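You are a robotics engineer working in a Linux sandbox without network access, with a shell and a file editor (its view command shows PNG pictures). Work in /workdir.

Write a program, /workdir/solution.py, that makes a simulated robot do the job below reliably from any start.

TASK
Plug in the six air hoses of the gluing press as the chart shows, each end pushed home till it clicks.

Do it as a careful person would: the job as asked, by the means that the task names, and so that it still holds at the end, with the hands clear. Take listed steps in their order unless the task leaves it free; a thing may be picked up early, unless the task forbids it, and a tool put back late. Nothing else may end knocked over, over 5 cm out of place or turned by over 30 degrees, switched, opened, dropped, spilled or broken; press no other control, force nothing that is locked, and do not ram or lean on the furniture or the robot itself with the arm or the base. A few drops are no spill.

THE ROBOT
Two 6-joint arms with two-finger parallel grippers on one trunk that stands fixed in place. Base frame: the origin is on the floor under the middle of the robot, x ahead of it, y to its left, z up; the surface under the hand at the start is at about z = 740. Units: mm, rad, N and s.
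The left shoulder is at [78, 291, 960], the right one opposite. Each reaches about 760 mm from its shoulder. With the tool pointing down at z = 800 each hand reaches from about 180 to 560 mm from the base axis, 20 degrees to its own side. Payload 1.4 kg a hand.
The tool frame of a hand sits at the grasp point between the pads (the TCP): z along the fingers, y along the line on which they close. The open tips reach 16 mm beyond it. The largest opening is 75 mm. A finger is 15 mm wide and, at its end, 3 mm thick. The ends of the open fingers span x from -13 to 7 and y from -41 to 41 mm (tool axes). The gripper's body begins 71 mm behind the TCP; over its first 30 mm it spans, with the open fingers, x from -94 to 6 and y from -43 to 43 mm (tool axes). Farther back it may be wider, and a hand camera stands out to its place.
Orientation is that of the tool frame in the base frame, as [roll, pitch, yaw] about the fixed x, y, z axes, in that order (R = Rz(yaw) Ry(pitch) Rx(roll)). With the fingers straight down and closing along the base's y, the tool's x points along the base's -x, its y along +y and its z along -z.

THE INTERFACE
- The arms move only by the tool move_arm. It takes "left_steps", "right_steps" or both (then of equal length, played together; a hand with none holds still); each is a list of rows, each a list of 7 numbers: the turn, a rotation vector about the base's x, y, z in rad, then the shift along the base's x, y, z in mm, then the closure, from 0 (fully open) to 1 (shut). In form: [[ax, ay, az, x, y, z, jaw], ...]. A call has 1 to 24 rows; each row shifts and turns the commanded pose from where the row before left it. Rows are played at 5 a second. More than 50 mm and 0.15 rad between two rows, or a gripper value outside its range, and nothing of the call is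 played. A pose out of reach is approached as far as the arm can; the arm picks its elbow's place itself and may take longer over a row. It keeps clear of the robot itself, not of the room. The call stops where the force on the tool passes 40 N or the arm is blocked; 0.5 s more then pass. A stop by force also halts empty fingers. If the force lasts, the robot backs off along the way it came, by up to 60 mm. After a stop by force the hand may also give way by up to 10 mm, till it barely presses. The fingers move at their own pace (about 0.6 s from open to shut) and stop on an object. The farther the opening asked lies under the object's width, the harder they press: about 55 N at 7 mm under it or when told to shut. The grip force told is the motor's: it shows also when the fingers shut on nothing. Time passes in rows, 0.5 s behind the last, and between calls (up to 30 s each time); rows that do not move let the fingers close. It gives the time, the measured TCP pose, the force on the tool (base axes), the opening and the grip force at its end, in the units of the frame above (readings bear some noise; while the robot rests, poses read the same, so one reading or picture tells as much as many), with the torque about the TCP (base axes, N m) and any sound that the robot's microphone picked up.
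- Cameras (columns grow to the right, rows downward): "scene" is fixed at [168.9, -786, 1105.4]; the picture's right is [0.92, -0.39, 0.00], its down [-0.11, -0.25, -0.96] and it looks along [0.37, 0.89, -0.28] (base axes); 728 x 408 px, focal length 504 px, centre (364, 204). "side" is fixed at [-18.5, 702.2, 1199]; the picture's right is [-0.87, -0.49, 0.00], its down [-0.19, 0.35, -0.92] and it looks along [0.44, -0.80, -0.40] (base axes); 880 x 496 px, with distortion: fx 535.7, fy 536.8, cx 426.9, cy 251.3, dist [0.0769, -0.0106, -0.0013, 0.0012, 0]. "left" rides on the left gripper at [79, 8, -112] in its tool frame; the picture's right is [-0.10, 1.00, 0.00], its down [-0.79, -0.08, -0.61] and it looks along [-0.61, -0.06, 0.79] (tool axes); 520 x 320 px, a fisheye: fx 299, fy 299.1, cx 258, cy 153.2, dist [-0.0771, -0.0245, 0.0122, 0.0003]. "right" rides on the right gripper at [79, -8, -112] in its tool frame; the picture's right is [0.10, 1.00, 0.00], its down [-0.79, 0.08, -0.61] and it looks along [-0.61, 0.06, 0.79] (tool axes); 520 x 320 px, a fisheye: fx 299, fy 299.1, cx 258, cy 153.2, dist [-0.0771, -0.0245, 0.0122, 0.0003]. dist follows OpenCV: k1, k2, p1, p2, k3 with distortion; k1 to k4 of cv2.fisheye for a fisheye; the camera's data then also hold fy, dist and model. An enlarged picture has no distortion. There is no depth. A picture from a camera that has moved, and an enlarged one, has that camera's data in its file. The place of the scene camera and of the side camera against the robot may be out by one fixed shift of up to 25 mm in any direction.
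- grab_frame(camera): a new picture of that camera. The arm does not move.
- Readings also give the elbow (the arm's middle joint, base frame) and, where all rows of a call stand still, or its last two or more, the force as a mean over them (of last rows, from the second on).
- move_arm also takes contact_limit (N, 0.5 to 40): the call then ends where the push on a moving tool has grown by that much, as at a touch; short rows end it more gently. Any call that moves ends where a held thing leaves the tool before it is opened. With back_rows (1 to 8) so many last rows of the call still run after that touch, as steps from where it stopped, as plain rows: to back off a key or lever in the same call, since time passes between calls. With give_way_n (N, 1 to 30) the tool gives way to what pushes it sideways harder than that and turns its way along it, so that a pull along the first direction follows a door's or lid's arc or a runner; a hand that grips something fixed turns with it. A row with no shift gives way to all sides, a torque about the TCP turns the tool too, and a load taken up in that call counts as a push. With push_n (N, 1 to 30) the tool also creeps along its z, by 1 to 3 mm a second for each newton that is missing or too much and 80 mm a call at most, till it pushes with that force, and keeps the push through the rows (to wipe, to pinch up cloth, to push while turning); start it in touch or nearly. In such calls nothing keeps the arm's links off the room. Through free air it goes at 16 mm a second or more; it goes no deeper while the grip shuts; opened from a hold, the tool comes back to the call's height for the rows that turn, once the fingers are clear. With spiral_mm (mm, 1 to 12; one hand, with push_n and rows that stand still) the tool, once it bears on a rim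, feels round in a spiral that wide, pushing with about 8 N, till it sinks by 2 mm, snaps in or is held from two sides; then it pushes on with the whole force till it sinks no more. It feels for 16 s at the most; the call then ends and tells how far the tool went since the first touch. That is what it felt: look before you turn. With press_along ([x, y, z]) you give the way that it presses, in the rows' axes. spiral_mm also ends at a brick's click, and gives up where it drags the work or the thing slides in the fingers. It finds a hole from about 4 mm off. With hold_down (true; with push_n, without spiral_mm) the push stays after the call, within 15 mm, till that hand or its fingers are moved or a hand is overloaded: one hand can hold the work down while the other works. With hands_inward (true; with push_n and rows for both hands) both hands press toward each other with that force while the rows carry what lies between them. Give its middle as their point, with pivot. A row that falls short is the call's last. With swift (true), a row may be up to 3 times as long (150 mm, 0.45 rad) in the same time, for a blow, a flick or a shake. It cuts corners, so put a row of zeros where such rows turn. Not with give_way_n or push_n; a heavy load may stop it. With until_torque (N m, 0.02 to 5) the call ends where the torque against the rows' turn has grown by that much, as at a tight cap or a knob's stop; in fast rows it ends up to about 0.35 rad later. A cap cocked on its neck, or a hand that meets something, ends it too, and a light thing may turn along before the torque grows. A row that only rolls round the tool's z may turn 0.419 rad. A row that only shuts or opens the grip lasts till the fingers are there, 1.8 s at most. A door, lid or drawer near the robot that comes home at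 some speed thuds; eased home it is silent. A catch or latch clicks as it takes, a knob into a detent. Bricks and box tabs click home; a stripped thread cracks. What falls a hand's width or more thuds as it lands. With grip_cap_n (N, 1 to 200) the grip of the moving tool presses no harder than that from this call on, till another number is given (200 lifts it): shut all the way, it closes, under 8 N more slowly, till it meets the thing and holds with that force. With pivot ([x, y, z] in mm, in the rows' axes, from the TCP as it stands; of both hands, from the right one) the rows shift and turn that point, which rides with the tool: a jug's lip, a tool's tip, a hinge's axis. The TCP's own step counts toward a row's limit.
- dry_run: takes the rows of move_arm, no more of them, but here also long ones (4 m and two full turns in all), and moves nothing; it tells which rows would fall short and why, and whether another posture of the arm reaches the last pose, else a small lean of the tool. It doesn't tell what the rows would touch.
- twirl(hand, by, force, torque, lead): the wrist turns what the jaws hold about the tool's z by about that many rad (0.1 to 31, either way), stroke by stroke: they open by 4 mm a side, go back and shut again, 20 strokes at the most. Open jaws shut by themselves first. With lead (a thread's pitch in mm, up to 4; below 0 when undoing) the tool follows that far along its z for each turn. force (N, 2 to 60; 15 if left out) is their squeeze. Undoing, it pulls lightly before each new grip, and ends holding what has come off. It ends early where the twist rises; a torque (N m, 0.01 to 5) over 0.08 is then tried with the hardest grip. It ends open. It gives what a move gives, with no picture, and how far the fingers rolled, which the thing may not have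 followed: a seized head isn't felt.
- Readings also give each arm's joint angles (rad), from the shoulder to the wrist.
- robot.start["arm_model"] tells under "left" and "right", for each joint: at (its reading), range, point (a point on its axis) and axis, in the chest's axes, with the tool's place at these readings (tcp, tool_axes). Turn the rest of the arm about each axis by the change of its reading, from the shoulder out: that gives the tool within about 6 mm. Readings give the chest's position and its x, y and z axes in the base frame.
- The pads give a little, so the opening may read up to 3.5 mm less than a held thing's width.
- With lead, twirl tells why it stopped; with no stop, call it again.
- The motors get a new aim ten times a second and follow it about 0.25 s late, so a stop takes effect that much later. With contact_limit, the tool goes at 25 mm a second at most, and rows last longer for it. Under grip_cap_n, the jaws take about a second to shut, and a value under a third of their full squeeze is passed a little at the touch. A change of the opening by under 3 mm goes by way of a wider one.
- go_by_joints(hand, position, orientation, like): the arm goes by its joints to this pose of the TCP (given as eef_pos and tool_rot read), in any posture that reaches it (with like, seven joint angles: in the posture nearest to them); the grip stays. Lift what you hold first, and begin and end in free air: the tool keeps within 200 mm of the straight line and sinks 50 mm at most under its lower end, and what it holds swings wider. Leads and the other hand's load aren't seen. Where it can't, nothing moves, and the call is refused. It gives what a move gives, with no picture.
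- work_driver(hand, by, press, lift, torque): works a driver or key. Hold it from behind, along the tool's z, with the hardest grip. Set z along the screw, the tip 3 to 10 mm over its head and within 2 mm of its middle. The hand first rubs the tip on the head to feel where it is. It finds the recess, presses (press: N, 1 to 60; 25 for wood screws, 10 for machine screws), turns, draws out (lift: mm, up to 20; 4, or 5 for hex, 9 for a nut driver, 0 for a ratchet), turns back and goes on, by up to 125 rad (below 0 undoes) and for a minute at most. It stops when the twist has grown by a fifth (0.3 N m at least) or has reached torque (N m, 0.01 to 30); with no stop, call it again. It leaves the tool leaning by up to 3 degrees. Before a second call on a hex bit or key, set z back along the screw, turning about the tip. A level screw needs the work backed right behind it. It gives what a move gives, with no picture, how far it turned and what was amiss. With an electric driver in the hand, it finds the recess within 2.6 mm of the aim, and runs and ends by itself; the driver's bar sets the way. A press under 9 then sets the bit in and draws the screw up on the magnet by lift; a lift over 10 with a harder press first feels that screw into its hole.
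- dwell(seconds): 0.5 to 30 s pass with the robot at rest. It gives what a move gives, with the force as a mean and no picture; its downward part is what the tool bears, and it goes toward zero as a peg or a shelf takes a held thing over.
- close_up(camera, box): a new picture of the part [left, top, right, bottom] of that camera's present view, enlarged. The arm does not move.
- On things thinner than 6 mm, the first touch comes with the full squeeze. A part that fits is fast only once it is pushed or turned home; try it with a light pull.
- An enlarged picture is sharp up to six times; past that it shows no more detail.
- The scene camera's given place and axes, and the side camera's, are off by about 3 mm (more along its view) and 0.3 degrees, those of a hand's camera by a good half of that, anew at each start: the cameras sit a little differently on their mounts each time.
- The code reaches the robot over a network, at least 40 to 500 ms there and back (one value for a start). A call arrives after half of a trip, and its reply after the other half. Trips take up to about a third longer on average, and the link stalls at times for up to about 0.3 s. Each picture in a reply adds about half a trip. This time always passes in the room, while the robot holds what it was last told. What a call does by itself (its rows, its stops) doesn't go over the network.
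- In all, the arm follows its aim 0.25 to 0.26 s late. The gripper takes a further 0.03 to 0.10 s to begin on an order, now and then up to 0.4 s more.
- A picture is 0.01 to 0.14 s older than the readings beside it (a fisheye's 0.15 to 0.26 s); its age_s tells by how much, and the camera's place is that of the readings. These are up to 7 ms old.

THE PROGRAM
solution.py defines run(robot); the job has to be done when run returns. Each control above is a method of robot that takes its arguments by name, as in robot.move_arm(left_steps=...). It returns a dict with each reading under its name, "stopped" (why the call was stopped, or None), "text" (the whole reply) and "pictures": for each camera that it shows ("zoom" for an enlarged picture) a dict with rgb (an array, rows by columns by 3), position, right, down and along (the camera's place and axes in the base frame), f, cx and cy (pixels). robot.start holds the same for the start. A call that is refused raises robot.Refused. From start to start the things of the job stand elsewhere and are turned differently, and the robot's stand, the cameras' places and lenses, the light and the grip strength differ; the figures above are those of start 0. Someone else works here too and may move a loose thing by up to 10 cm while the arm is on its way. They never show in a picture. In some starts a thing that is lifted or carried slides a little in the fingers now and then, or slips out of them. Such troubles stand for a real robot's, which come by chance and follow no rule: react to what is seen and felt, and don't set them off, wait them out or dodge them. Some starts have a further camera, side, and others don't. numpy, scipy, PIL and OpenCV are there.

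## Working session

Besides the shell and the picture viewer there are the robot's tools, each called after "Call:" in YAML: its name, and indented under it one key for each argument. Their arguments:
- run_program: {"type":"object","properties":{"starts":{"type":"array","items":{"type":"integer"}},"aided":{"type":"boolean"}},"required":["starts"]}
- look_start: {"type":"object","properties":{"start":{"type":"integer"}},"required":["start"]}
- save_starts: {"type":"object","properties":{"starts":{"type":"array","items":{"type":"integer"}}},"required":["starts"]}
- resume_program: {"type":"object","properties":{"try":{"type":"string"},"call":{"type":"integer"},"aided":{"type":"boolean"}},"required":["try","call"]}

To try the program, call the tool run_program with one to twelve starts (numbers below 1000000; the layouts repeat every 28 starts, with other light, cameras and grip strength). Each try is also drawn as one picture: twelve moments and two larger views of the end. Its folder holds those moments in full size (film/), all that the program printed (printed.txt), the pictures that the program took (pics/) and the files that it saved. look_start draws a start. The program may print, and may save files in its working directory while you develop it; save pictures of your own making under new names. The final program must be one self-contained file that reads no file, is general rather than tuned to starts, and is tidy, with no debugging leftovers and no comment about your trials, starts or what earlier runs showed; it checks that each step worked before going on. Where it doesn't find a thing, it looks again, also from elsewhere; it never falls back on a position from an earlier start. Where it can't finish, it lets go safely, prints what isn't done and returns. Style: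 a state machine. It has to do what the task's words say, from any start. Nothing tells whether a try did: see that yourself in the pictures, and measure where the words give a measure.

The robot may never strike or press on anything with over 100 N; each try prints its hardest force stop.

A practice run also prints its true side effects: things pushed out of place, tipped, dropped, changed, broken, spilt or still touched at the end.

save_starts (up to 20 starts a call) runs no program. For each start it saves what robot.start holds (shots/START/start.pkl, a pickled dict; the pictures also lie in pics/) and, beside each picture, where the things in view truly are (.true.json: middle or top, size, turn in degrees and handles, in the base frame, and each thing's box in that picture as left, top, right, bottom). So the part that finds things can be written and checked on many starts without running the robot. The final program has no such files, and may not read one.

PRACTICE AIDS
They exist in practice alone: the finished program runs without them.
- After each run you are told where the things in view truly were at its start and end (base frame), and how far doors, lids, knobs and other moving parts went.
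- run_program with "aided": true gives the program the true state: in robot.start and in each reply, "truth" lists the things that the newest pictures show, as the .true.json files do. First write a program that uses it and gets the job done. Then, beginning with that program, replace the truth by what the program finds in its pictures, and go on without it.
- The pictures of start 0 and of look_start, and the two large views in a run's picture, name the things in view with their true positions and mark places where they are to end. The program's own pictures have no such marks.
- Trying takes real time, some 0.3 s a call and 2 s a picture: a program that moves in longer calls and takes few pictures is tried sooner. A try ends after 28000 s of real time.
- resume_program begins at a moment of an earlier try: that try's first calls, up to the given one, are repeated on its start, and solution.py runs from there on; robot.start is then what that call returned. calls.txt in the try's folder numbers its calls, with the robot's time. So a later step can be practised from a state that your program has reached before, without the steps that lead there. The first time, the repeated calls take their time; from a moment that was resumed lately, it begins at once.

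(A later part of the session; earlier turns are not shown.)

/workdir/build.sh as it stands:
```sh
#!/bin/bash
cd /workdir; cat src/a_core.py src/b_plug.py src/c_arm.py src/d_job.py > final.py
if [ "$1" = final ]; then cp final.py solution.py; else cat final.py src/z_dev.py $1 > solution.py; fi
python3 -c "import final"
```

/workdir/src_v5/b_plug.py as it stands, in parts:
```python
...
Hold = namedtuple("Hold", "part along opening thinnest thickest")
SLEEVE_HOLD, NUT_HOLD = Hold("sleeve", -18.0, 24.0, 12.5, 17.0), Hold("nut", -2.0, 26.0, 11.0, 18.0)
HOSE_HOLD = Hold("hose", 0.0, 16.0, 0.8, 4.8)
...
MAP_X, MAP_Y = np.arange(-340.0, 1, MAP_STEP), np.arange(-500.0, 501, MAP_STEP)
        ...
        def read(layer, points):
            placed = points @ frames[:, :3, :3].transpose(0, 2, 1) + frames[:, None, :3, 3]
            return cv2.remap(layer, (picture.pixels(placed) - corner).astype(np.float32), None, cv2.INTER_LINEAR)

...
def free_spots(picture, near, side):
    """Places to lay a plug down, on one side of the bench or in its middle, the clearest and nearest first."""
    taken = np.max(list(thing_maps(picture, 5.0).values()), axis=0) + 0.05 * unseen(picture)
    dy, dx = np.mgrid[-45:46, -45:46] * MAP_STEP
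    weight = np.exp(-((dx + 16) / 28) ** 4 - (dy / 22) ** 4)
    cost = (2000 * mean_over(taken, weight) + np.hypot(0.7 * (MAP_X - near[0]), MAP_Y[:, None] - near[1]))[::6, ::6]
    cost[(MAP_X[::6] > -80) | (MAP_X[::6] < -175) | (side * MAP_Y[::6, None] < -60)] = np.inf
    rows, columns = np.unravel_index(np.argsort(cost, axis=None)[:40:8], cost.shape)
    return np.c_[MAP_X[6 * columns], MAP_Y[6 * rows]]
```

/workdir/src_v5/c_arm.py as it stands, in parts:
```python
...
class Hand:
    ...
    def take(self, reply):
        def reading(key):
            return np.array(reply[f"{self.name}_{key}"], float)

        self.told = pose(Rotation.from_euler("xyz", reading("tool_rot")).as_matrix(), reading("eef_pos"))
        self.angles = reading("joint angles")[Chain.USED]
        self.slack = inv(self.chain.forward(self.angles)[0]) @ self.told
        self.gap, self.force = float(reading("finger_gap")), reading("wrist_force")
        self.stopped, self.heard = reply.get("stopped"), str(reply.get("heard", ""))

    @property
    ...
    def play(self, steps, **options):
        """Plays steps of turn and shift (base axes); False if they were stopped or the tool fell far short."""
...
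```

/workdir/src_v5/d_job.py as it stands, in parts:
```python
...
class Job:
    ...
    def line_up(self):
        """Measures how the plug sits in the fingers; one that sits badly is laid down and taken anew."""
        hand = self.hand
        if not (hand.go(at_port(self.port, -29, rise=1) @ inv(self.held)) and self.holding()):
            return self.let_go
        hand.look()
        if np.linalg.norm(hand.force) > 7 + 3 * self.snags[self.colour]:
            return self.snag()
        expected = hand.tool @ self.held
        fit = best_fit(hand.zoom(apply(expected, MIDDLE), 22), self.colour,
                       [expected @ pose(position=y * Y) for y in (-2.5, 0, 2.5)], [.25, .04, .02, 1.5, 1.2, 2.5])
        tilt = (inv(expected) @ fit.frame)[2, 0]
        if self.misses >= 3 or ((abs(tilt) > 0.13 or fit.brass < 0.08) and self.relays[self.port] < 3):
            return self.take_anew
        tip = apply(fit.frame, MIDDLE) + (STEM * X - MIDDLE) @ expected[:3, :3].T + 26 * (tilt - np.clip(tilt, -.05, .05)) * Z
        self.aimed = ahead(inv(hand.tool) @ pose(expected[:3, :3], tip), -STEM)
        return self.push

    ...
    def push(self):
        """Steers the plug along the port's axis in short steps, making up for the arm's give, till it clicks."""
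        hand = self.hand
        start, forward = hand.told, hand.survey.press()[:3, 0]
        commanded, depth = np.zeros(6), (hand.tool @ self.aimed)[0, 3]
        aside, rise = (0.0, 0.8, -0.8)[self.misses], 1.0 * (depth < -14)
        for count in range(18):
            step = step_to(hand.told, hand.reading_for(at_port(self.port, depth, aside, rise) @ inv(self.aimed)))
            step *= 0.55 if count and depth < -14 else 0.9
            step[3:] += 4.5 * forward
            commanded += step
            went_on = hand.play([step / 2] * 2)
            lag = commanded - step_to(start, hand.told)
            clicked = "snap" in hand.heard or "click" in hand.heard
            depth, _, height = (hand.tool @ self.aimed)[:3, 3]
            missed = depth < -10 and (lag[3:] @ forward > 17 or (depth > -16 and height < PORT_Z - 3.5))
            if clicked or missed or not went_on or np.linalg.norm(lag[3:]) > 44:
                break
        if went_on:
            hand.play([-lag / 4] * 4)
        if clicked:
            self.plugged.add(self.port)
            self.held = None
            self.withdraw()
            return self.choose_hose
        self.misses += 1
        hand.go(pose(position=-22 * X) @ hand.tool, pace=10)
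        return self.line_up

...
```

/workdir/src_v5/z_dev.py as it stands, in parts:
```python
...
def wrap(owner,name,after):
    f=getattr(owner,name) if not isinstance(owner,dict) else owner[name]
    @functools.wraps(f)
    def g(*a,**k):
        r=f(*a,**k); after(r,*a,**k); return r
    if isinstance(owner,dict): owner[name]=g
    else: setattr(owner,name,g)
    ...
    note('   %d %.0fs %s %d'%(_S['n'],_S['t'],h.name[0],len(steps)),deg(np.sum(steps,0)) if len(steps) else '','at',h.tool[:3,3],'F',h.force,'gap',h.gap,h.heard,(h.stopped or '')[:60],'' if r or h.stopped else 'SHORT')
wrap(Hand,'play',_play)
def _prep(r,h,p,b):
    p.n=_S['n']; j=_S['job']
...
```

```bash
cd /workdir; awk '/^HOVER .* yellow try 2 /,/^RELAY/' runs/018_start149/log.txt | grep -v "^  look\|shot" | cut -c1-130 | awk '/^   [0-9]+ [0-9]+s . 2 /{n++; if(n%3!=1) next} {print}' | head -90
```

```text
HOVER right clamp shut yellow try 2 t=750 n=426 sleeve -18 lean 40 flip 0 right (-213.1 -47.9 7.0 h77 p0) carry
   427 754s r 14 [  18.6  -23.9   76.5   33.   330.1 -152.8] at [-221.   -83.1   69.2] F [ 0.  -0.1  1.6] gap 36.0   
  fit 430 yellow (-213.1 -47.9 7.0 h77 p0) -> (-211.8 -45.6 7.0 h78 p0) [182  89  79  52   9] 
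  fit 430 yellow (-213.1 -47.9 7.0 h77 p-19) -> (-212.3 -45.7 2.2 h75 p-28) [164  94  99  50  48] 
  fit 430 yellow (-213.1 -47.9 7.0 h77 p-10) -> (-212.1 -47.0 7.3 h78 p-3) [171  88  85  48  12] 
  fit 430 yellow (-213.1 -47.9 11.2 h77 p10) -> (-211.8 -45.2 7.1 h77 p2) [177  92  80  53   9] 
PICK_UP right clamp shut yellow try 2 t=755 n=430 
   431 758s r 3 [  0.2   0.2   1.    3.3  14.5 -37.9] at [-216.8  -70.7   32.1] F [0.5 0.3 0.5] gap 23.9   
   432 760s r 11 [  0.   0.   0.   0.   0. -22.] at [-218.   -70.3   15.4] F [ 1.5 -1.   2.7] gap 23.9  stopped in row 10 (right h
   433 762s r 1 [0. 0. 0. 0. 0. 0.] at [-216.4  -69.6   16.1] F [-1.8 -0.4  0.4] gap 13.5   
   434 765s r 6 [ -0.2  -0.    0.   -6.1 -30.2  35. ] at [-223.5  -99.7   49.5] F [ 0.4  0.9 -1.8] gap 13.5   
CARRY right clamp shut yellow try 2 t=765 n=434 
   435 781s r 15 [   2.    -0.4  -77.9  153.8 -201.9    1.7] at [ -70.  -292.5   49.9] F [-0.4  0.7  1.2] gap 13.2   
LINE_UP right clamp shut yellow try 2 t=781 n=435 
   436 782s r 1 [-0.4 -0.1 -0.4 16.5 -2.4 -7.8] at [ -54.4 -294.7   41.8] F [-2.7  0.1  0.3] gap 13.2   
  fit 439 yellow (-28.2 -294.9 33.0 h0 p0) -> (-24.3 -294.4 31.6 h1 p-4) [187  92  85  58  24] 
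  fit 439 yellow (-28.2 -292.4 33.0 h0 p0) -> (-24.7 -294.2 32.1 h2 p-4) [184  89  85  57  23] 
  fit 439 yellow (-28.3 -289.9 33.0 h0 p0) -> (-23.6 -294.2 31.7 h1 p-4) [181  92  86  57  21] 
PUSH right clamp shut yellow try 2 t=783 n=439 
   440 785s r 2 [-0.4  0.2 -0.4  4.5 -0.3  1.1] at [ -46.8 -293.1   44.4] F [-2.1  0.4  1.3] gap 13.3   
   443 788s r 2 [ 0.1 -0.1  0.   4.5  0.2  0.4] at [ -38.7 -293.3   41.4] F [-3.7 -0.7  1.2] gap 13.3   
   446 792s r 2 [-0.  -1.   0.2  4.3  0.   3.1] at [ -37.5 -293.    39.9] F [-3.3 -0.4  0.4] gap 13.2   
   449 795s r 2 [ 0.1 -1.2  0.   4.2  0.8  2.7] at [ -36.7 -293.1   39.9] F [-11.5   0.2   2.1] gap 13.2   
   452 798s r 2 [ 0.1 -1.3  0.   4.2 -0.3  3.1] at [ -35.9 -293.3   39.6] F [-11.8  -0.8   3. ] gap 13.2   
   453 800s r 4 [ -0.6  10.7  -0.6 -39.6  -3.3 -27.6] at [ -38.4 -293.8   38.3] F [ 0.1 -0.5 -1.1] gap 13.2   SHORT
   454 801s r 3 [ -0.    0.   -0.  -21.9  -0.2  -0.1] at [ -59.8 -294.3   38.4] F [ 2.8  0.9 -1.8] gap 12.4   
LINE_UP right clamp shut yellow try 2 t=801 n=454 
   455 802s r 1 [ 0.1 -1.6  0.2  6.3 -0.7  3.8] at [ -53.5 -294.4   41.9] F [-0.5 -0.2 -0.7] gap 12.4   
LET_GO right clamp shut yellow try 2 t=802 n=455 
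   456 803s r 1 [0. 0. 0. 0. 0. 0.] at [ -53.2 -294.7   42.2] F [ 0.   1.  -0.6] gap 21.9   
   457 804s r 3 [ -0.    0.   -0.  -13.3  -0.1  65.8] at [ -64.1 -294.2  107.3] F [ 0.6  0.5 -2.2] gap 21.9   
CHOOSE_HOSE right clamp shut yellow try 2 t=804 n=457 
FIND_ENDS right clamp shut yellow try 3 t=804 n=457 
   458 807s r 8 [   0.6   34.7    0.1 -112.9  140.2   73.2] at [-175.7 -157.8  186.9] F [-2.2 -0.9 -1. ] gap 74.7   
  found 460 yellow (-134.6 -150.4 7.0 h-76 p0) (-44.2 -286.3 7.0 h-11 p0) (-134.2 -180.6 7.0 h-79 p0) (-150.0 -272.2 7.0 h72 p0) (
  fit 461 yellow (-134.6 -150.4 7.0 h-76 p0) -> (-133.7 -150.6 7.0 h-74 p0) [149  91  65  38  10] 
  fit 461 yellow (-141.1 -124.2 7.0 h104 p0) -> (-141.6 -120.9 7.0 h104 p0) [154  92  76  36   2] 
  clutter [12, 0]
  fit 462 yellow (-44.2 -286.3 7.0 h-11 p0) -> (-43.7 -286.6 7.0 h-12 p0) [182  87  81  50   2] 
  fit 462 yellow (-70.7 -281.3 7.0 h169 p0) -> (-68.0 -280.7 7.0 h165 p0) [160  85  85  42  16] 
  clutter [0, 0]
  fit 463 yellow (-134.2 -180.6 7.0 h-79 p0) -> (-135.2 -180.4 7.0 h-80 p0) [105  37  34  40  21] 
  fit 463 yellow (-139.4 -154.1 7.0 h101 p0) -> (-138.4 -156.2 7.0 h94 p0) [102  38  53  37  34] 
  fit 464 yellow (-150.0 -272.2 7.0 h72 p0) -> (-151.2 -272.0 7.0 h76 p0) [89 42 55 24 14] 
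  fit 464 yellow (-158.2 -297.9 7.0 h-108 p0) -> (-158.2 -299.2 7.0 h-109 p0) [84 40 51 23 15] 
  fit 465 yellow (-145.5 -253.7 7.0 h-95 p0) -> (-146.0 -253.8 7.0 h-95 p0) [74 36 36 22 11] 
  fit 465 yellow (-143.2 -226.8 7.0 h85 p0) -> (-142.9 -225.4 7.0 h81 p0) [69 36 35 22 18] 
CHOOSE_END right clamp shut yellow try 3 t=808 n=465 
PLAN valve 5 yellow try 3 t=808 n=465 
HOVER valve 5 yellow try 3 t=808 n=465 sleeve -18 lean 40 flip 0 right (-141.6 -120.9 7.0 h104 p0) carry
   466 817s r 17 [  27.2  -22.6  101.7   45.5    6.1 -120.3] at [-133.4 -155.6   67.7] F [-0.4  0.   2.3] gap 35.7   
  fit 469 yellow (-141.6 -120.9 7.0 h104 p0) -> (-144.6 -117.3 7.0 h101 p0) [117  54  96  29  27] 
  fit 469 yellow (-141.6 -120.9 7.0 h104 p-19) -> (-143.8 -120.2 8.1 h108 p-19) [138  87  99  33  33] 
  fit 469 yellow (-141.6 -120.9 7.0 h104 p-10) -> (-145.2 -115.5 6.2 h113 p-14) [134  82  94  34  33] 
  fit 469 yellow (-141.6 -120.9 11.2 h104 p10) -> (-148.0 -122.1 9.8 h101 p4) [118  49  88  35  32] 
PICK_UP valve 5 yellow try 3 t=818 n=469 
   470 821s r 4 [-17.6  -4.9   0.2  -5.6  18.  -25.5] at [-138.8 -139.9   41.7] F [-0.2 -0.1  1.2] gap 23.6   
   471 824s r 8 [  0.   0.   0.   0.   0. -16.] at [-139.5 -140.    25.1] F [0.9 0.7 0.2] gap 23.6   
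   472 824s r 1 [0. 0. 0. 0. 0. 0.] at [-139.6 -140.2   24.8] F [0.  0.3 0.7] gap 12.7   
   473 828s r 6 [ -0.2   0.    0.    7.6 -29.9  35.1] at [-132.2 -169.    57.6] F [-0.4  0.2 -0.8] gap 12.7   
CARRY valve 5 yellow try 3 t=828 n=473 
   474 835s r 17 [  21.6  -13.1 -103.5   59.6  110.4   -4.4] at [-69.  -57.1  51.5] F [-0.3 -0.4  0.8] gap 12.6   
LINE_UP valve 5 yellow try 3 t=835 n=474 
   475 836s r 1 [ 0.  -0.5 -0.1 15.2  0.1 -9.5] at [-54.7 -57.7  41.8] F [-2.4 -2.8  1.2] gap 12.6   
  fit 478 yellow (-29.4 -59.8 31.5 h-0 p-0) -> (-26.5 -59.1 30.8 h0 p0) [181  88  70  59  23] 
  fit 478 yellow (-29.4 -57.3 31.5 h-0 p-0) -> (-26.2 -59.0 30.7 h1 p0) [181  88  71  59  22] 
  fit 478 yellow (-29.4 -54.8 31.5 h-0 p-0) -> (-27.1 -59.0 31.0 h1 p0) [176  87  70  58  22] 
PUSH valve 5 yellow try 3 t=837 n=478 
   481 841s r 2 [-0.1  0.2  0.   4.6 -0.6 -0.3] at [-39.6 -54.8  42.6] F [-3.1 -2.1  1.4] gap 12.6   
   484 845s r 2 [ 0.4 -1.1 -0.   4.2  0.4  2. ] at [-35.2 -56.2  40.2] F [-2.7 -0.5 -0.5] gap 12.6   
   487 848s r 2 [ 0.2 -0.7 -0.5  4.3  0.5  3.2] at [-32.1 -55.8  39.9] F [-5.9 -1.3 -3.9] gap 12.6   
   490 851s r 2 [ 0.4 -0.7  0.   4.3  0.2  2.4] at [-27.8 -56.   40.1] F [-8.7 -0.6 -3.4] gap 12.6   
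   493 854s r 2 [ 0.3 -0.9 -0.2  4.3  0.9  2.2] at [-25.  -56.4  40.5] F [-10.6  -0.5   2. ] gap 12.6   
   494 856s r 4 [ -3.2   9.4   2.7 -35.9  -7.4 -27.4] at [-27.7 -55.4  39.1] F [0.2 0.7 2.4] gap 12.6   SHORT
   495 857s r 3 [  0.1   0.    0.  -22.    0.1  -0.1] at [-45.1 -54.2  38.9] F [ 2.2  0.8 -0.8] gap 12.6   
LINE_UP valve 5 yellow try 3 t=857 n=495 
   496 858s r 1 [ 0.1 -0.4 -0.6 -8.8 -2.8  3. ] at [-56.8 -59.4  40.1] F [ 1.2  1.3 -1.7] gap 12.6   
  fit 499 yellow (-31.1 -63.9 31.0 h-0 p-1) -> (-28.9 -63.2 30.4 h1 p-0) [180  86  69  58  21] 
  fit 499 yellow (-31.1 -61.4 30.9 h-0 p-1) -> (-28.3 -63.2 30.2 h0 p-0) [179  87  69  58  22] 
  fit 499 yellow (-31.1 -58.9 30.9 h-0 p-1) -> (-29.2 -63.4 31.4 h-1 p2) [178  85  73  59  21] 
PUSH valve 5 yellow try 3 t=859 n=499 
   502 864s r 2 [-0.   0.2  0.1  4.5 -0.2 -0.5] at [-41.1 -54.3  43.2] F [-1.6 -1.1 -0.1] gap 12.6   
   505 867s r 2 [ 0.2 -0.6 -0.3  4.3  0.3  1.5] at [-35.2 -54.8  40.4] F [-3.7 -1.2  0.1] gap 12.6   
   508 870s r 2 [ 0.3 -1.3 -0.3  4.1  1.   2.5] at [-33.9 -55.2  39.5] F [-4.9  1.4  1.7] gap 12.6   
   511 873s r 2 [ 0.4 -0.8 -0.3  4.3  1.3  3.2] at [-33.  -55.6  39.3] F [-13.2  -2.8   1.6] gap 12.6   
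   514 877s r 4 [ -3.9   9.9   2.3 -36.7  -9.4 -24.3] at [-34.6 -55.4  39.4] F [ 0.6  0.7 -0.8] gap 12.6   SHORT
   515 878s r 3 [  0.1   0.    0.  -22.    0.1  -0.1] at [-53.9 -57.   39. ] F [ 2.   0.8 -1.6] gap 12.6   
LINE_UP valve 5 yellow try 3 t=878 n=515 
   516 879s r 1 [ 0.9 -1.2 -0.2  0.  -0.1  3.1] at [-53.4 -57.3  42.9] F [ 1.8  1.5 -1.4] gap 12.6   
  fit 519 yellow (-29.2 -59.4 33.6 h-0 p-0) -> (-26.1 -58.6 32.9 h1 p0) [182  91  73  58  22] 
```

```bash
cd /workdir; cat v_seq.py; ST="hover line_up" python3 v_seq.py 018_start149 418 600
```

```text
"Wide views between calls. usage: v_seq.py dir a b [dir a b ...]"
from recs import *
ims=[]; A=sys.argv[1:]
for d,a,b in zip(A[::3],A[1::3],A[2::3]):
    P,F=load(glob.glob('runs/'+d)[0])
    for n,r in P.items():
        if int(a)<=n<=int(b) and not r['zoom'] and r['state'] in os.environ.get('ST','find_ends').split():
            im=cv2.imread(r['file']); im=np.clip(im*min(2,125/np.median(im)),0,255).astype(np.uint8)[::-1,::-1][110:,70:-70].copy()
            cv2.putText(im,f"{d.split('t')[-1]} {n} {r['colour']} {r['state']}",(2,14),0,.5,(0,255,255)); ims.append(im)
mont(ims[:20],'tmp/a.png',4,1)
```

View /workdir/tmp/a.png

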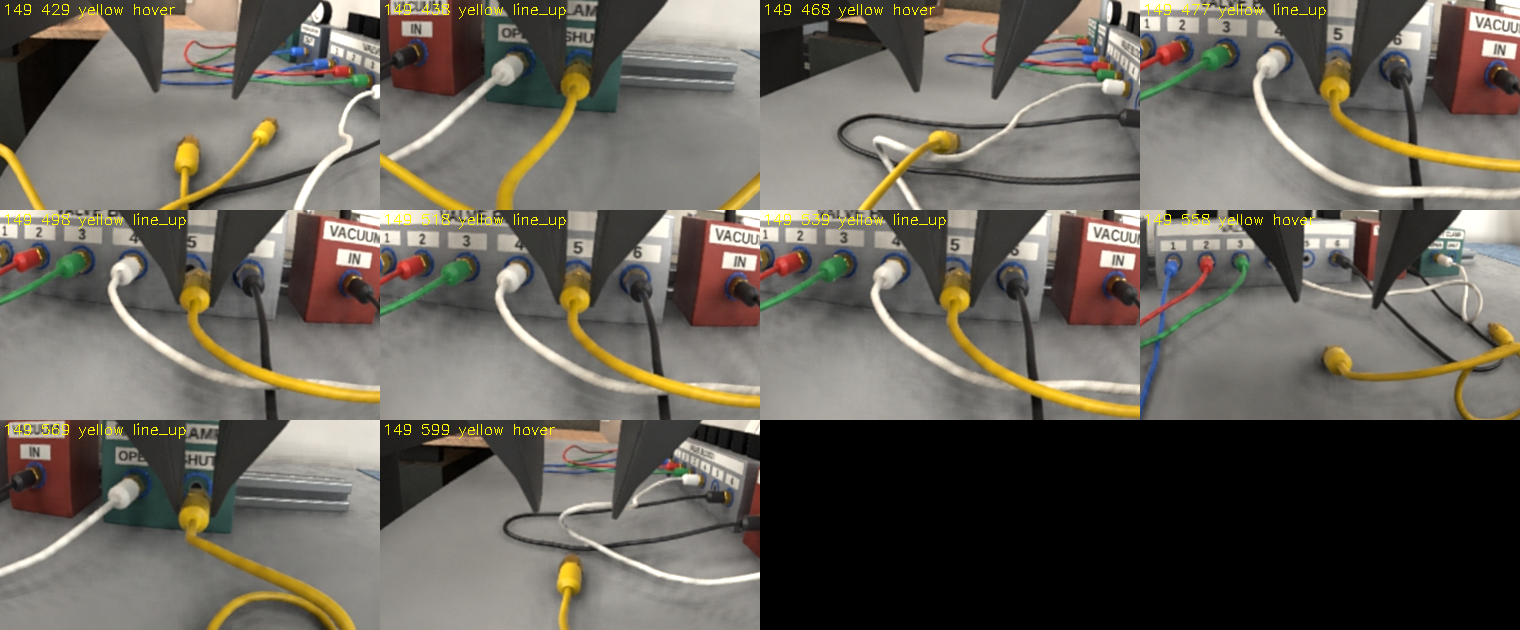

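```bash
cd /workdir; awk '/^HOVER .* yellow try 2 /,/^HOVER .* yellow try 6 /' runs/018_start128/log.txt | grep "^HOVER\|^PICK\|stopped\|r 1 \[0. 0\|l 1 \[0. 0" | cut -c1-140 | head -24; echo; awk '/^HOVER .* yellow try 3 /,/^HOVER .* yellow try 9 /' runs/018_start129/log.txt | grep "^HOVER\|^RELAY\|clutter" | cut -c1-140; awk '/^HOVER .* red try 3 /,/^CHOOSE_HOSE/' runs/018_start131/log.txt | cut -c1-170; ST="hover" python3 v_seq.py 018_start128 400 500 018_start129 340 640 018_start131 324 345
```

```text
HOVER right clamp shut yellow try 2 t=754 n=409 sleeve -18 lean 40 flip 0 right (-186.2 -48.6 7.0 h85 p0) carry
PICK_UP right clamp shut yellow try 2 t=759 n=413 
   415 764s r 11 [  0.   0.   0.   0.   0. -22.] at [-188.6  -72.7   17.5] F [ 0.5 -0.4  2.7] gap 23.9  stopped in row 10 (right hand): the 
   416 765s r 1 [0. 0. 0. 0. 0. 0.] at [-188.5  -72.8   17.6] F [0.3 0.  0.4] gap 12.5   
   417 766s r 1 [0. 0. 0. 0. 0. 0.] at [-188.4  -71.8   17.6] F [ 0.4 -0.7  0.1] gap 22.0   
HOVER right clamp shut yellow try 3 t=772 n=424 sleeve -18 lean 40 flip 0 right (-185.7 -48.9 7.0 h84 p0) carry
PICK_UP right clamp shut yellow try 3 t=780 n=428 
   430 786s r 11 [  0.   0.   0.   0.   0. -22.] at [-185.9  -71.3   18.1] F [-1.2 -1.2  3. ] gap 23.8  stopped in row 10 (right hand): the 
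   431 787s r 1 [0. 0. 0. 0. 0. 0.] at [-185.9  -70.9   18.3] F [ 1.1  0.1 -0.1] gap 12.5   
   432 788s r 1 [0. 0. 0. 0. 0. 0.] at [-188.2  -71.6   18. ] F [ 0.2 -0.4  0.6] gap 21.7   
HOVER valve 5 yellow try 4 t=794 n=440 sleeve -18 lean 40 flip 0 right (-182.3 -48.6 7.0 h82 p0) carry
PICK_UP valve 5 yellow try 4 t=803 n=444 
   446 808s r 10 [  0.   0.   0.   0.   0. -20.] at [-184.8  -71.4   17.9] F [ 0.3 -1.2  2.1] gap 23.9  stopped in row 9 (right hand): the f
   447 809s r 1 [0. 0. 0. 0. 0. 0.] at [-184.5  -71.5   18. ] F [-0.2 -0.4  0.1] gap 12.4   
   448 810s r 1 [0. 0. 0. 0. 0. 0.] at [-184.4  -71.6   18. ] F [ 0.3 -0.9  0.1] gap 21.8   
HOVER valve 5 yellow try 5 t=816 n=456 sleeve -18 lean 40 flip 0 right (-180.2 -48.1 7.0 h81 p0) carry
PICK_UP valve 5 yellow try 5 t=825 n=460 
   462 830s r 10 [  0.   0.   0.   0.   0. -20.] at [-183.8  -74.2   18.2] F [ 0.4 -0.3  1.5] gap 24.1  stopped in row 9 (right hand): the f
   463 831s r 1 [0. 0. 0. 0. 0. 0.] at [-183.8  -73.5   18.4] F [-1.  -1.   0.7] gap 12.9   
   483 860s r 1 [0. 0. 0. 0. 0. 0.] at [-27.5 -54.9  42.8] F [-1.8 -1.2  0.3] gap 21.6   
HOVER right clamp shut yellow try 6 t=875 n=493 nut -2 lean 40 flip 0 left (-106.7 27.5 7.0 h27 p0) relay

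HOVER valve 5 yellow try 3 t=899 n=500 hose -79 lean -10 flip 0 right (-130.2 73.4 7.0 h82 p0) relay
  clutter [119, 71]
HOVER valve 5 yellow try 4 t=929 n=517 hose -85 lean -10 flip 0 right (-139.0 74.4 7.0 h90 p0) relay
RELAY valve 5 yellow try 4 t=944 n=524 (-169.0 -5.0 7.0 h-0 p0)
  clutter [0, 0]
HOVER valve 5 yellow try 5 t=970 n=539 sleeve -18 lean -10 flip 0 right (-238.9 -43.1 7.0 h36 p0) relay
RELAY valve 5 yellow try 5 t=982 n=547 (-169.0 -50.0 7.0 h-0 p0)
  clutter [0, 2]
HOVER valve 5 yellow try 6 t=1002 n=560 nut -2 lean 40 flip 0 right (-172.1 -47.4 7.0 h-1 p0) relay
RELAY valve 5 yellow try 6 t=1015 n=568 (-169.0 -5.0 7.0 h-0 p0)
  clutter [0, 64]
HOVER valve 5 yellow try 7 t=1035 n=583 sleeve -18 lean 20 flip 0 right (-169.4 -3.8 7.0 h15 p0) relay
RELAY valve 5 yellow try 7 t=1048 n=591 (-169.0 -50.0 7.0 h-0 p0)
  clutter [0, 16]
HOVER valve 5 yellow try 8 t=1067 n=604 nut -2 lean 40 flip 0 right (-170.7 -47.1 7.0 h-1 p0) relay
RELAY valve 5 yellow try 8 t=1080 n=612 (-97.0 -23.0 7.0 h-0 p0)
  clutter [0, 0]
HOVER valve 5 yellow try 9 t=1094 n=621 sleeve -18 lean 40 flip 0 right (-97.8 -20.2 7.0 h1 p0) carry
HOVER valve 2 red try 3 t=632 n=335 hose -59 lean -10 flip 0 left (-180.8 45.8 7.0 h-82 p0) relay
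   336 637s l 14 [  18.1   10.9  -82.1   41.8   56.3 -117.8] at [-189.2  101.4   69.7] F [0.6 0.5 0. ] gap 36.0   
  look 338 left sighted True offset [-0.4  0.  -0.5  0.6  3.1 -0.1]
  hoses 338 red 5
PICK_UP valve 2 red try 3 t=638 n=338 
   339 641s l 3 [ -0.5   0.1  -0.1  -3.5  -3.2 -38.8] at [-190.1  100.3   30.9] F [-0.4  0.9  1.2] gap 16.0   
   340 644s l 11 [  0.   0.   0.   0.   0. -22.] at [-189.7  101.3   20.6] F [ 2.7 -3.   2.4] gap 16.0  stopped in row 9 (left hand): the force on the tool changed  
   341 645s l 1 [0. 0. 0. 0. 0. 0.] at [-191.5  101.5   20.5] F [ 0.7 -1.7  2.2] gap 2.1   
   342 647s l 7 [ 0.4 -0.1  0.  -5.5 55.2 35.6] at [-191.3  104.7   20.2] F [-1.7  1.3 -0.5] gap 2.1  stopped in row 2 (left hand): the force on the tool changed  
LET_GO valve 2 red try 3 t=647 n=342 
   343 648s l 1 [ 0.  0.  0.  0.  0. -2.] at [-191.4  104.7   19.7] F [-0.1 -0.4  3.9] gap 2.1   
   344 649s l 1 [0. 0. 0. 0. 0. 0.] at [-188.4  104.4   19.4] F [0.1 1.  5. ] gap 14.8   
   345 651s l 3 [-0.   0.  -0.  -0.4 -2.1 70.2] at [-191.4  106.1   87.8] F [ 1.7 -1.5 -1.2] gap 14.9   
CHOOSE_HOSE valve 2 red try 3 t=651 n=345 
```

View /workdir/tmp/a.png

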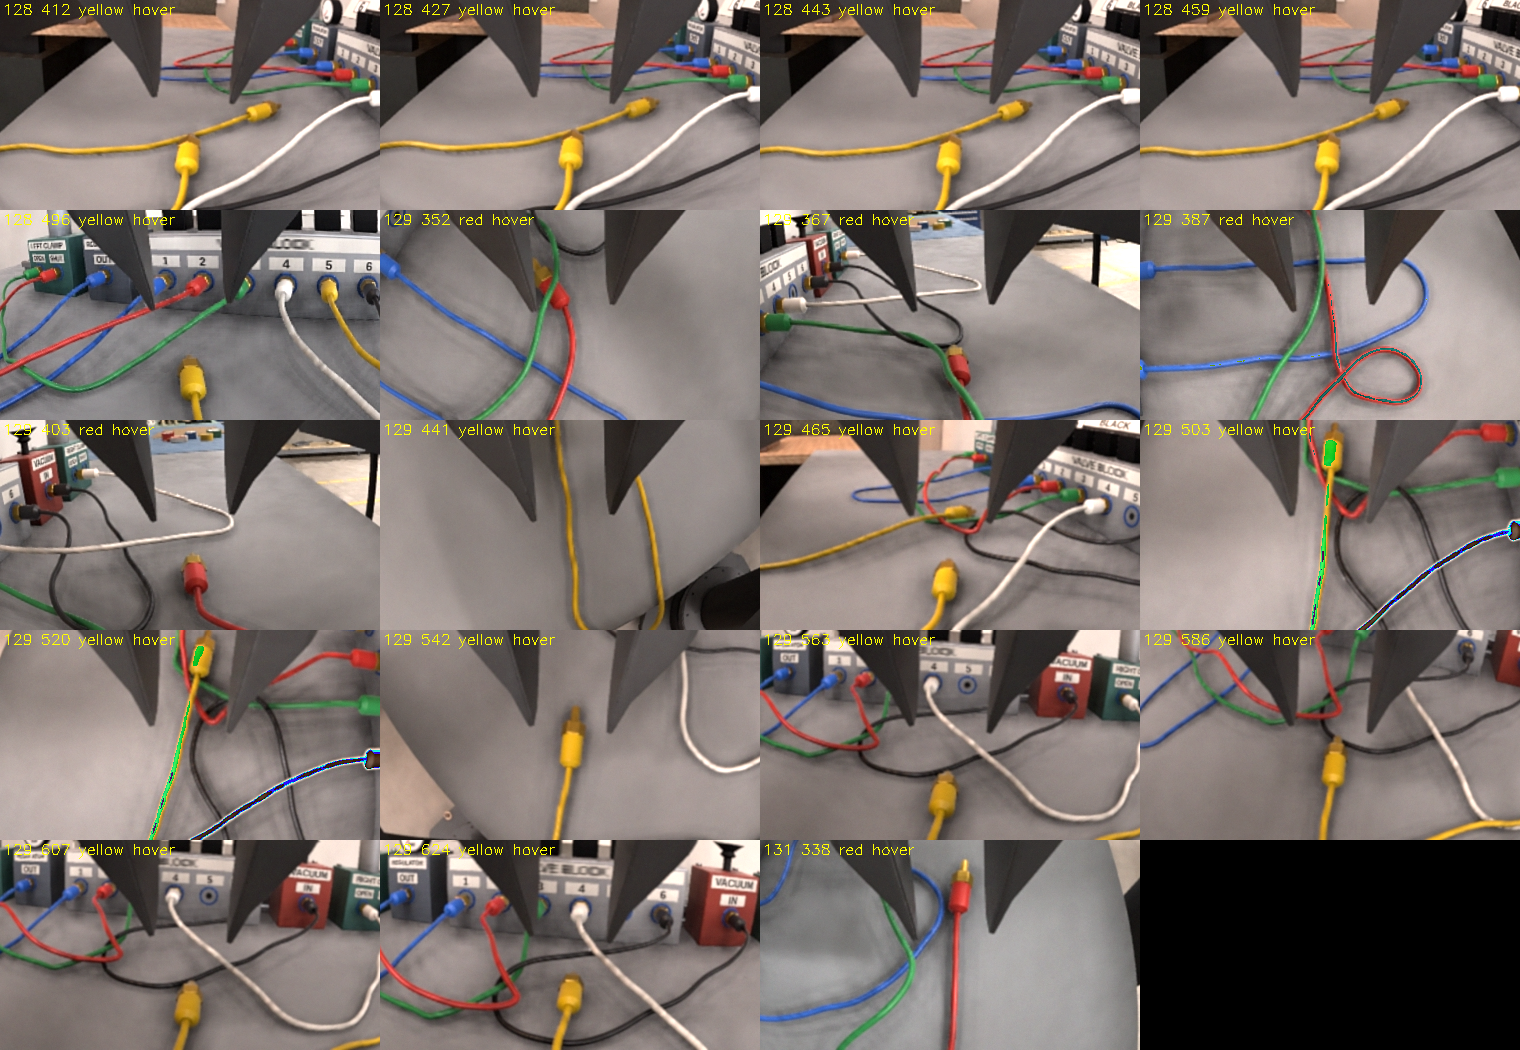

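```bash
cd /workdir; python3 - <<'E'
def sub(path,old,new):
    s=open(path).read(); assert s.count(old)==1,(s.count(old),old); open(path,'w').write(s.replace(old,new))
A,B,C,D='src/a_core.py','src/b_plug.py','src/c_arm.py','src/d_job.py'
sub(B,'Hold("sleeve", -18.0, 24.0, 12.5, 17.0)','Hold("sleeve", -18.0, 24.0, 10.5, 17.0)')
sub(B,'(MAP_X[::6] < -175)','(MAP_X[::6] < -162)')
sub(D,'''        if self.misses >= 3 or ((abs(tilt) > 0.13 or fit.brass < 0.08) and self.relays[self.port] < 3):
''','''        sits_badly = abs(tilt) > 0.13 or fit.brass < 0.08 or (self.misses and hand.gap < 13.4)
        if self.misses >= 3 or (sits_badly and self.relays[self.port] < 3):
''')
sub(D,'''            clicked = "snap" in hand.heard or "click" in hand.heard
''','')
sub(D,'''            if clicked or missed or not went_on or np.linalg.norm(lag[3:]) > 44:
                break
        if went_on:
            hand.play([-lag / 4] * 4)
        if clicked:
''','''            if hand.clicked or missed or not went_on or np.linalg.norm(lag[3:]) > 48:
                break
        clicked = hand.clicked
        if went_on:
            hand.play([-lag / 4] * 4)
        if clicked or hand.clicked:
''')
sub(C,'''        self.stopped, self.heard = reply.get("stopped"), str(reply.get("heard", ""))
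''','''        self.stopped = reply.get("stopped")
        self.clicked = any(sound in str(reply.get("heard")) for sound in ("snap", "click"))
''')
sub('src/z_dev.py',"wrap(Hand,'play',_play)","wrap(Hand,'play',_play)\nwrap(Hand,'take',lambda r,h,reply:setattr(h,'heard',str(reply.get('heard',''))))")
E
sed -i 's/im=np.clip(im\*min(2,125/im=np.clip(im*min(2.,125/' v_seq.py recs.py
./build.sh; python3 mock.py 4 0 | tail -3; python3 mock.py 6 0.5 | tail -3; grep -ho "gap [0-9.]* [a-z, ]*" runs/01[678]_*/log.txt | sed 's/gap [0-9.]* //; s/ *stopped.*//' | sort | uniq -c; awk 'length>120{print FILENAME": "FNR": "length}' final.py; python3 -m pyflakes final.py 2>&1 | head
```

```text
t 560 []
unreachable left pick_up 117 h-142 [ 0.5  0.6  1.9  0.5  1.7 -2. ]
unreachable left pick_up 117 h-142 [ 0.5  0.6  1.9  0.5  1.7 -2. ]
t 827 []
    738 
  13483   
      6 pop  
    435 snap  
      1 thud
      1 thud  
final.py: 300: 124
final.py: 490: 125
final.py: 502: 123
final.py: 529: 121
final.py: 567: 128
final.py: 579: 126
final.py: 634: 124
final.py: 855: 121
final.py: 982: 126
final.py: 1011: 124
final.py: 1072: 121
final.py: 1110: 133
final.py: 1247: 126
python3.13: No module named pyflakes
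```

```bash
cd /workdir; for f in $(grep -l thud runs/01[678]_*/log.txt); do echo $f; grep -B5 -A2 thud $f | cut -c1-150; done
```

```text
runs/016_start104/log.txt
   ODD {"right joints allow a turn about the tool's z of": [3.316, -1.222]}
   414 652s r 16 [-15.9 -27.3 111.6   3.6  -4.  135.2] at [-271.4 -226.5  191.8] F [1.8 0.6 0.8] gap 2.2   
   ODD {"right joints allow a turn about the tool's z of": [3.316, -1.222]}
   415 658s r 5 [ -0.8 -31.   -0.5  19.7  -1.9 148.5] at [-252.5 -229.4  336.3] F [1.1 0.5 0.4] gap 2.2   
   ODD {"right joints allow a turn about the tool's z of": [3.491, -0.698]}
   416 665s r 5 [  0.2 -33.6  -0.7  26.8  -1.9 158.5] at [-224.9 -226.1  490. ] F [-1.1  0.4 -1.6] gap 2.2 thud  
   ODD {"right joints allow a turn about the tool's z of": [3.316, -0.698]}
   417 676s r 8 [  0.4   0.6  -0.1 129.5 223.1   1.5] at [-99.5   1.8 495.2] F [-1.5 -2.7 -2.1] gap 2.2   
runs/017_start115/log.txt
   405 644s r 3 [  0.5  -0.1   0.2   6.7   9.8 -35.4] at [-165.4  -38.5   33.1] F [0.8 0.3 0.8] gap 23.8   
   406 647s r 12 [  0.   0.   0.   0.   0. -24.] at [-164.9  -37.7   15.9] F [-1.  -0.4  3.3] gap 23.8  stopped in row 11 (right hand): the force on t
   407 648s r 1 [0. 0. 0. 0. 0. 0.] at [-164.6  -37.5   16.2] F [-0.5 -0.7  1.2] gap 14.3   
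   408 650s r 6 [  0.1   0.   -0.  -18.8 -23.   35.3] at [-183.3  -60.1   50.3] F [-0.2  0.1 -2.4] gap 14.3   
CARRY right clamp shut yellow try 2 t=650 n=408 
   409 657s r 14 [  -1.     0.2  -51.2  113.4 -230.9   -1.7] at [-154.4 -120.9  141.5] F [ 0.1 -0.3 -0.7] gap 0.1 thud stopped in row 6 (right hand): 
LET_GO right clamp shut yellow try 2 t=657 n=409 
   410 658s r 1 [0. 0. 0. 0. 0. 0.] at [-154.4 -121.   141.5] F [-0.4 -0.7  0.3] gap 15.0   
```

```bash
cd /workdir; ls runs/017_start115; grep -n "" runs/017_start115/calls.txt | sed -n 405,412p | cut -c1-250; ls runs/017_start115/pics | sed -n 1,8p; ls runs/017_start115/film; du -sh runs; df -h /workdir | tail -1; awk 'length>120{print FILENAME":"FNR": "$0}' src/[abcd]_*.py
```

```text
calls.txt
film
film.png
log.txt
pics
printed.txt
rec.pkl
solution.py
405:405 644.5 s move_arm
406:406 647.2 s move_arm
407:407 648.2 s move_arm
408:408 650.0 s move_arm
409:409 657.1 s move_arm
410:410 658.1 s move_arm
411:411 659.3 s move_arm
412:412 662.1 s move_arm
000_left.json
000_left.png
000_right.json
000_right.png
000_scene.json
000_scene.png
000_side.json
000_side.png
00_0s.png
01_55s.png
02_106s.png
03_155s.png
04_219s.png
05_306s.png
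06_493s.png
07_686s.png
08_847s.png
09_991s.png
10_1221s.png
11_1394s.png
3.0G	runs
/dev/vda        252G  4.6G   77G   6% /
src/b_plug.py:34:     golden = ramp(np.minimum(green - blue, 1.6 * (green - blue) - (red - green)), 0.15, 0.5) * ramp(red - green, -0.15, 0.0)
src/b_plug.py:224:                       - 0.3 * mean_over(np.maximum(paint, brass), (along > SLEEVE) & (along < 8) & (np.abs(aside - 12) < 2)))
src/b_plug.py:236:         whole = picture.sample(picture.free, apply(fit.frame, [[[CONE, 0, 0], [NUT, 0, 0], [STEM / 2, 0, 0]]])).min() > 0.5
src/b_plug.py:263:     own = covered(((CONE - 1, 5), (SLEEVE - 1, 8.5), (1.5, 9.5)), ((0, 5), (STEM + 2, 5)), ((CONE, 4.5), (CONE - 35, 9)))
src/b_plug.py:301:     return [(lying(MAP_X[column], MAP_Y[row], headings[np.argmax([score[row, column] for score in scores])]), best[row, column])
src/b_plug.py:313:     places = [place for place in places if place[:3, 0] @ frame[:3, 0] > 0.85 and np.linalg.norm((place - frame)[:3, 3]) < 22]
src/c_arm.py:43: BULK = np.array([(x, side * y, z) for x, y, z in ((-94, 43, -71), (6, 43, -71), (95, 15, -100)) for side in (1, -1)], float)
src/d_job.py:75:     return [dangling(hand, x, -hand.side * y, z, turned) for (x, y), z, turned in zip(LAYING_LINE, heights, LAYING_TURN)]
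src/d_job.py:202:                     plugs += [plug for plug in find_plugs(picture, colour) if all(apart(plug, other) > 20 for other in plugs)]
src/d_job.py:231:         self.found = sorted(sorted(found, key=lambda loose: -loose.score)[:len(ports)], key=lambda loose: loose.frame[1, 3])
src/d_job.py:292:         return self.choose_way([by_hose(place, 100) for place in places[:40]], (-100, (other[1] + PORTS[self.port]) / 2))
src/d_job.py:330:             if (length_to(place) > 50 and -2.0 < hand.side * heading_of(grip_on(place, grasp)) < 1.2 and can_take(hand, place, grasp)
src/d_job.py:467:         tip = apply(fit.frame, MIDDLE) + (STEM * X - MIDDLE) @ expected[:3, :3].T + 26 * (tilt - np.clip(tilt, -.05, .05)) * Z
```

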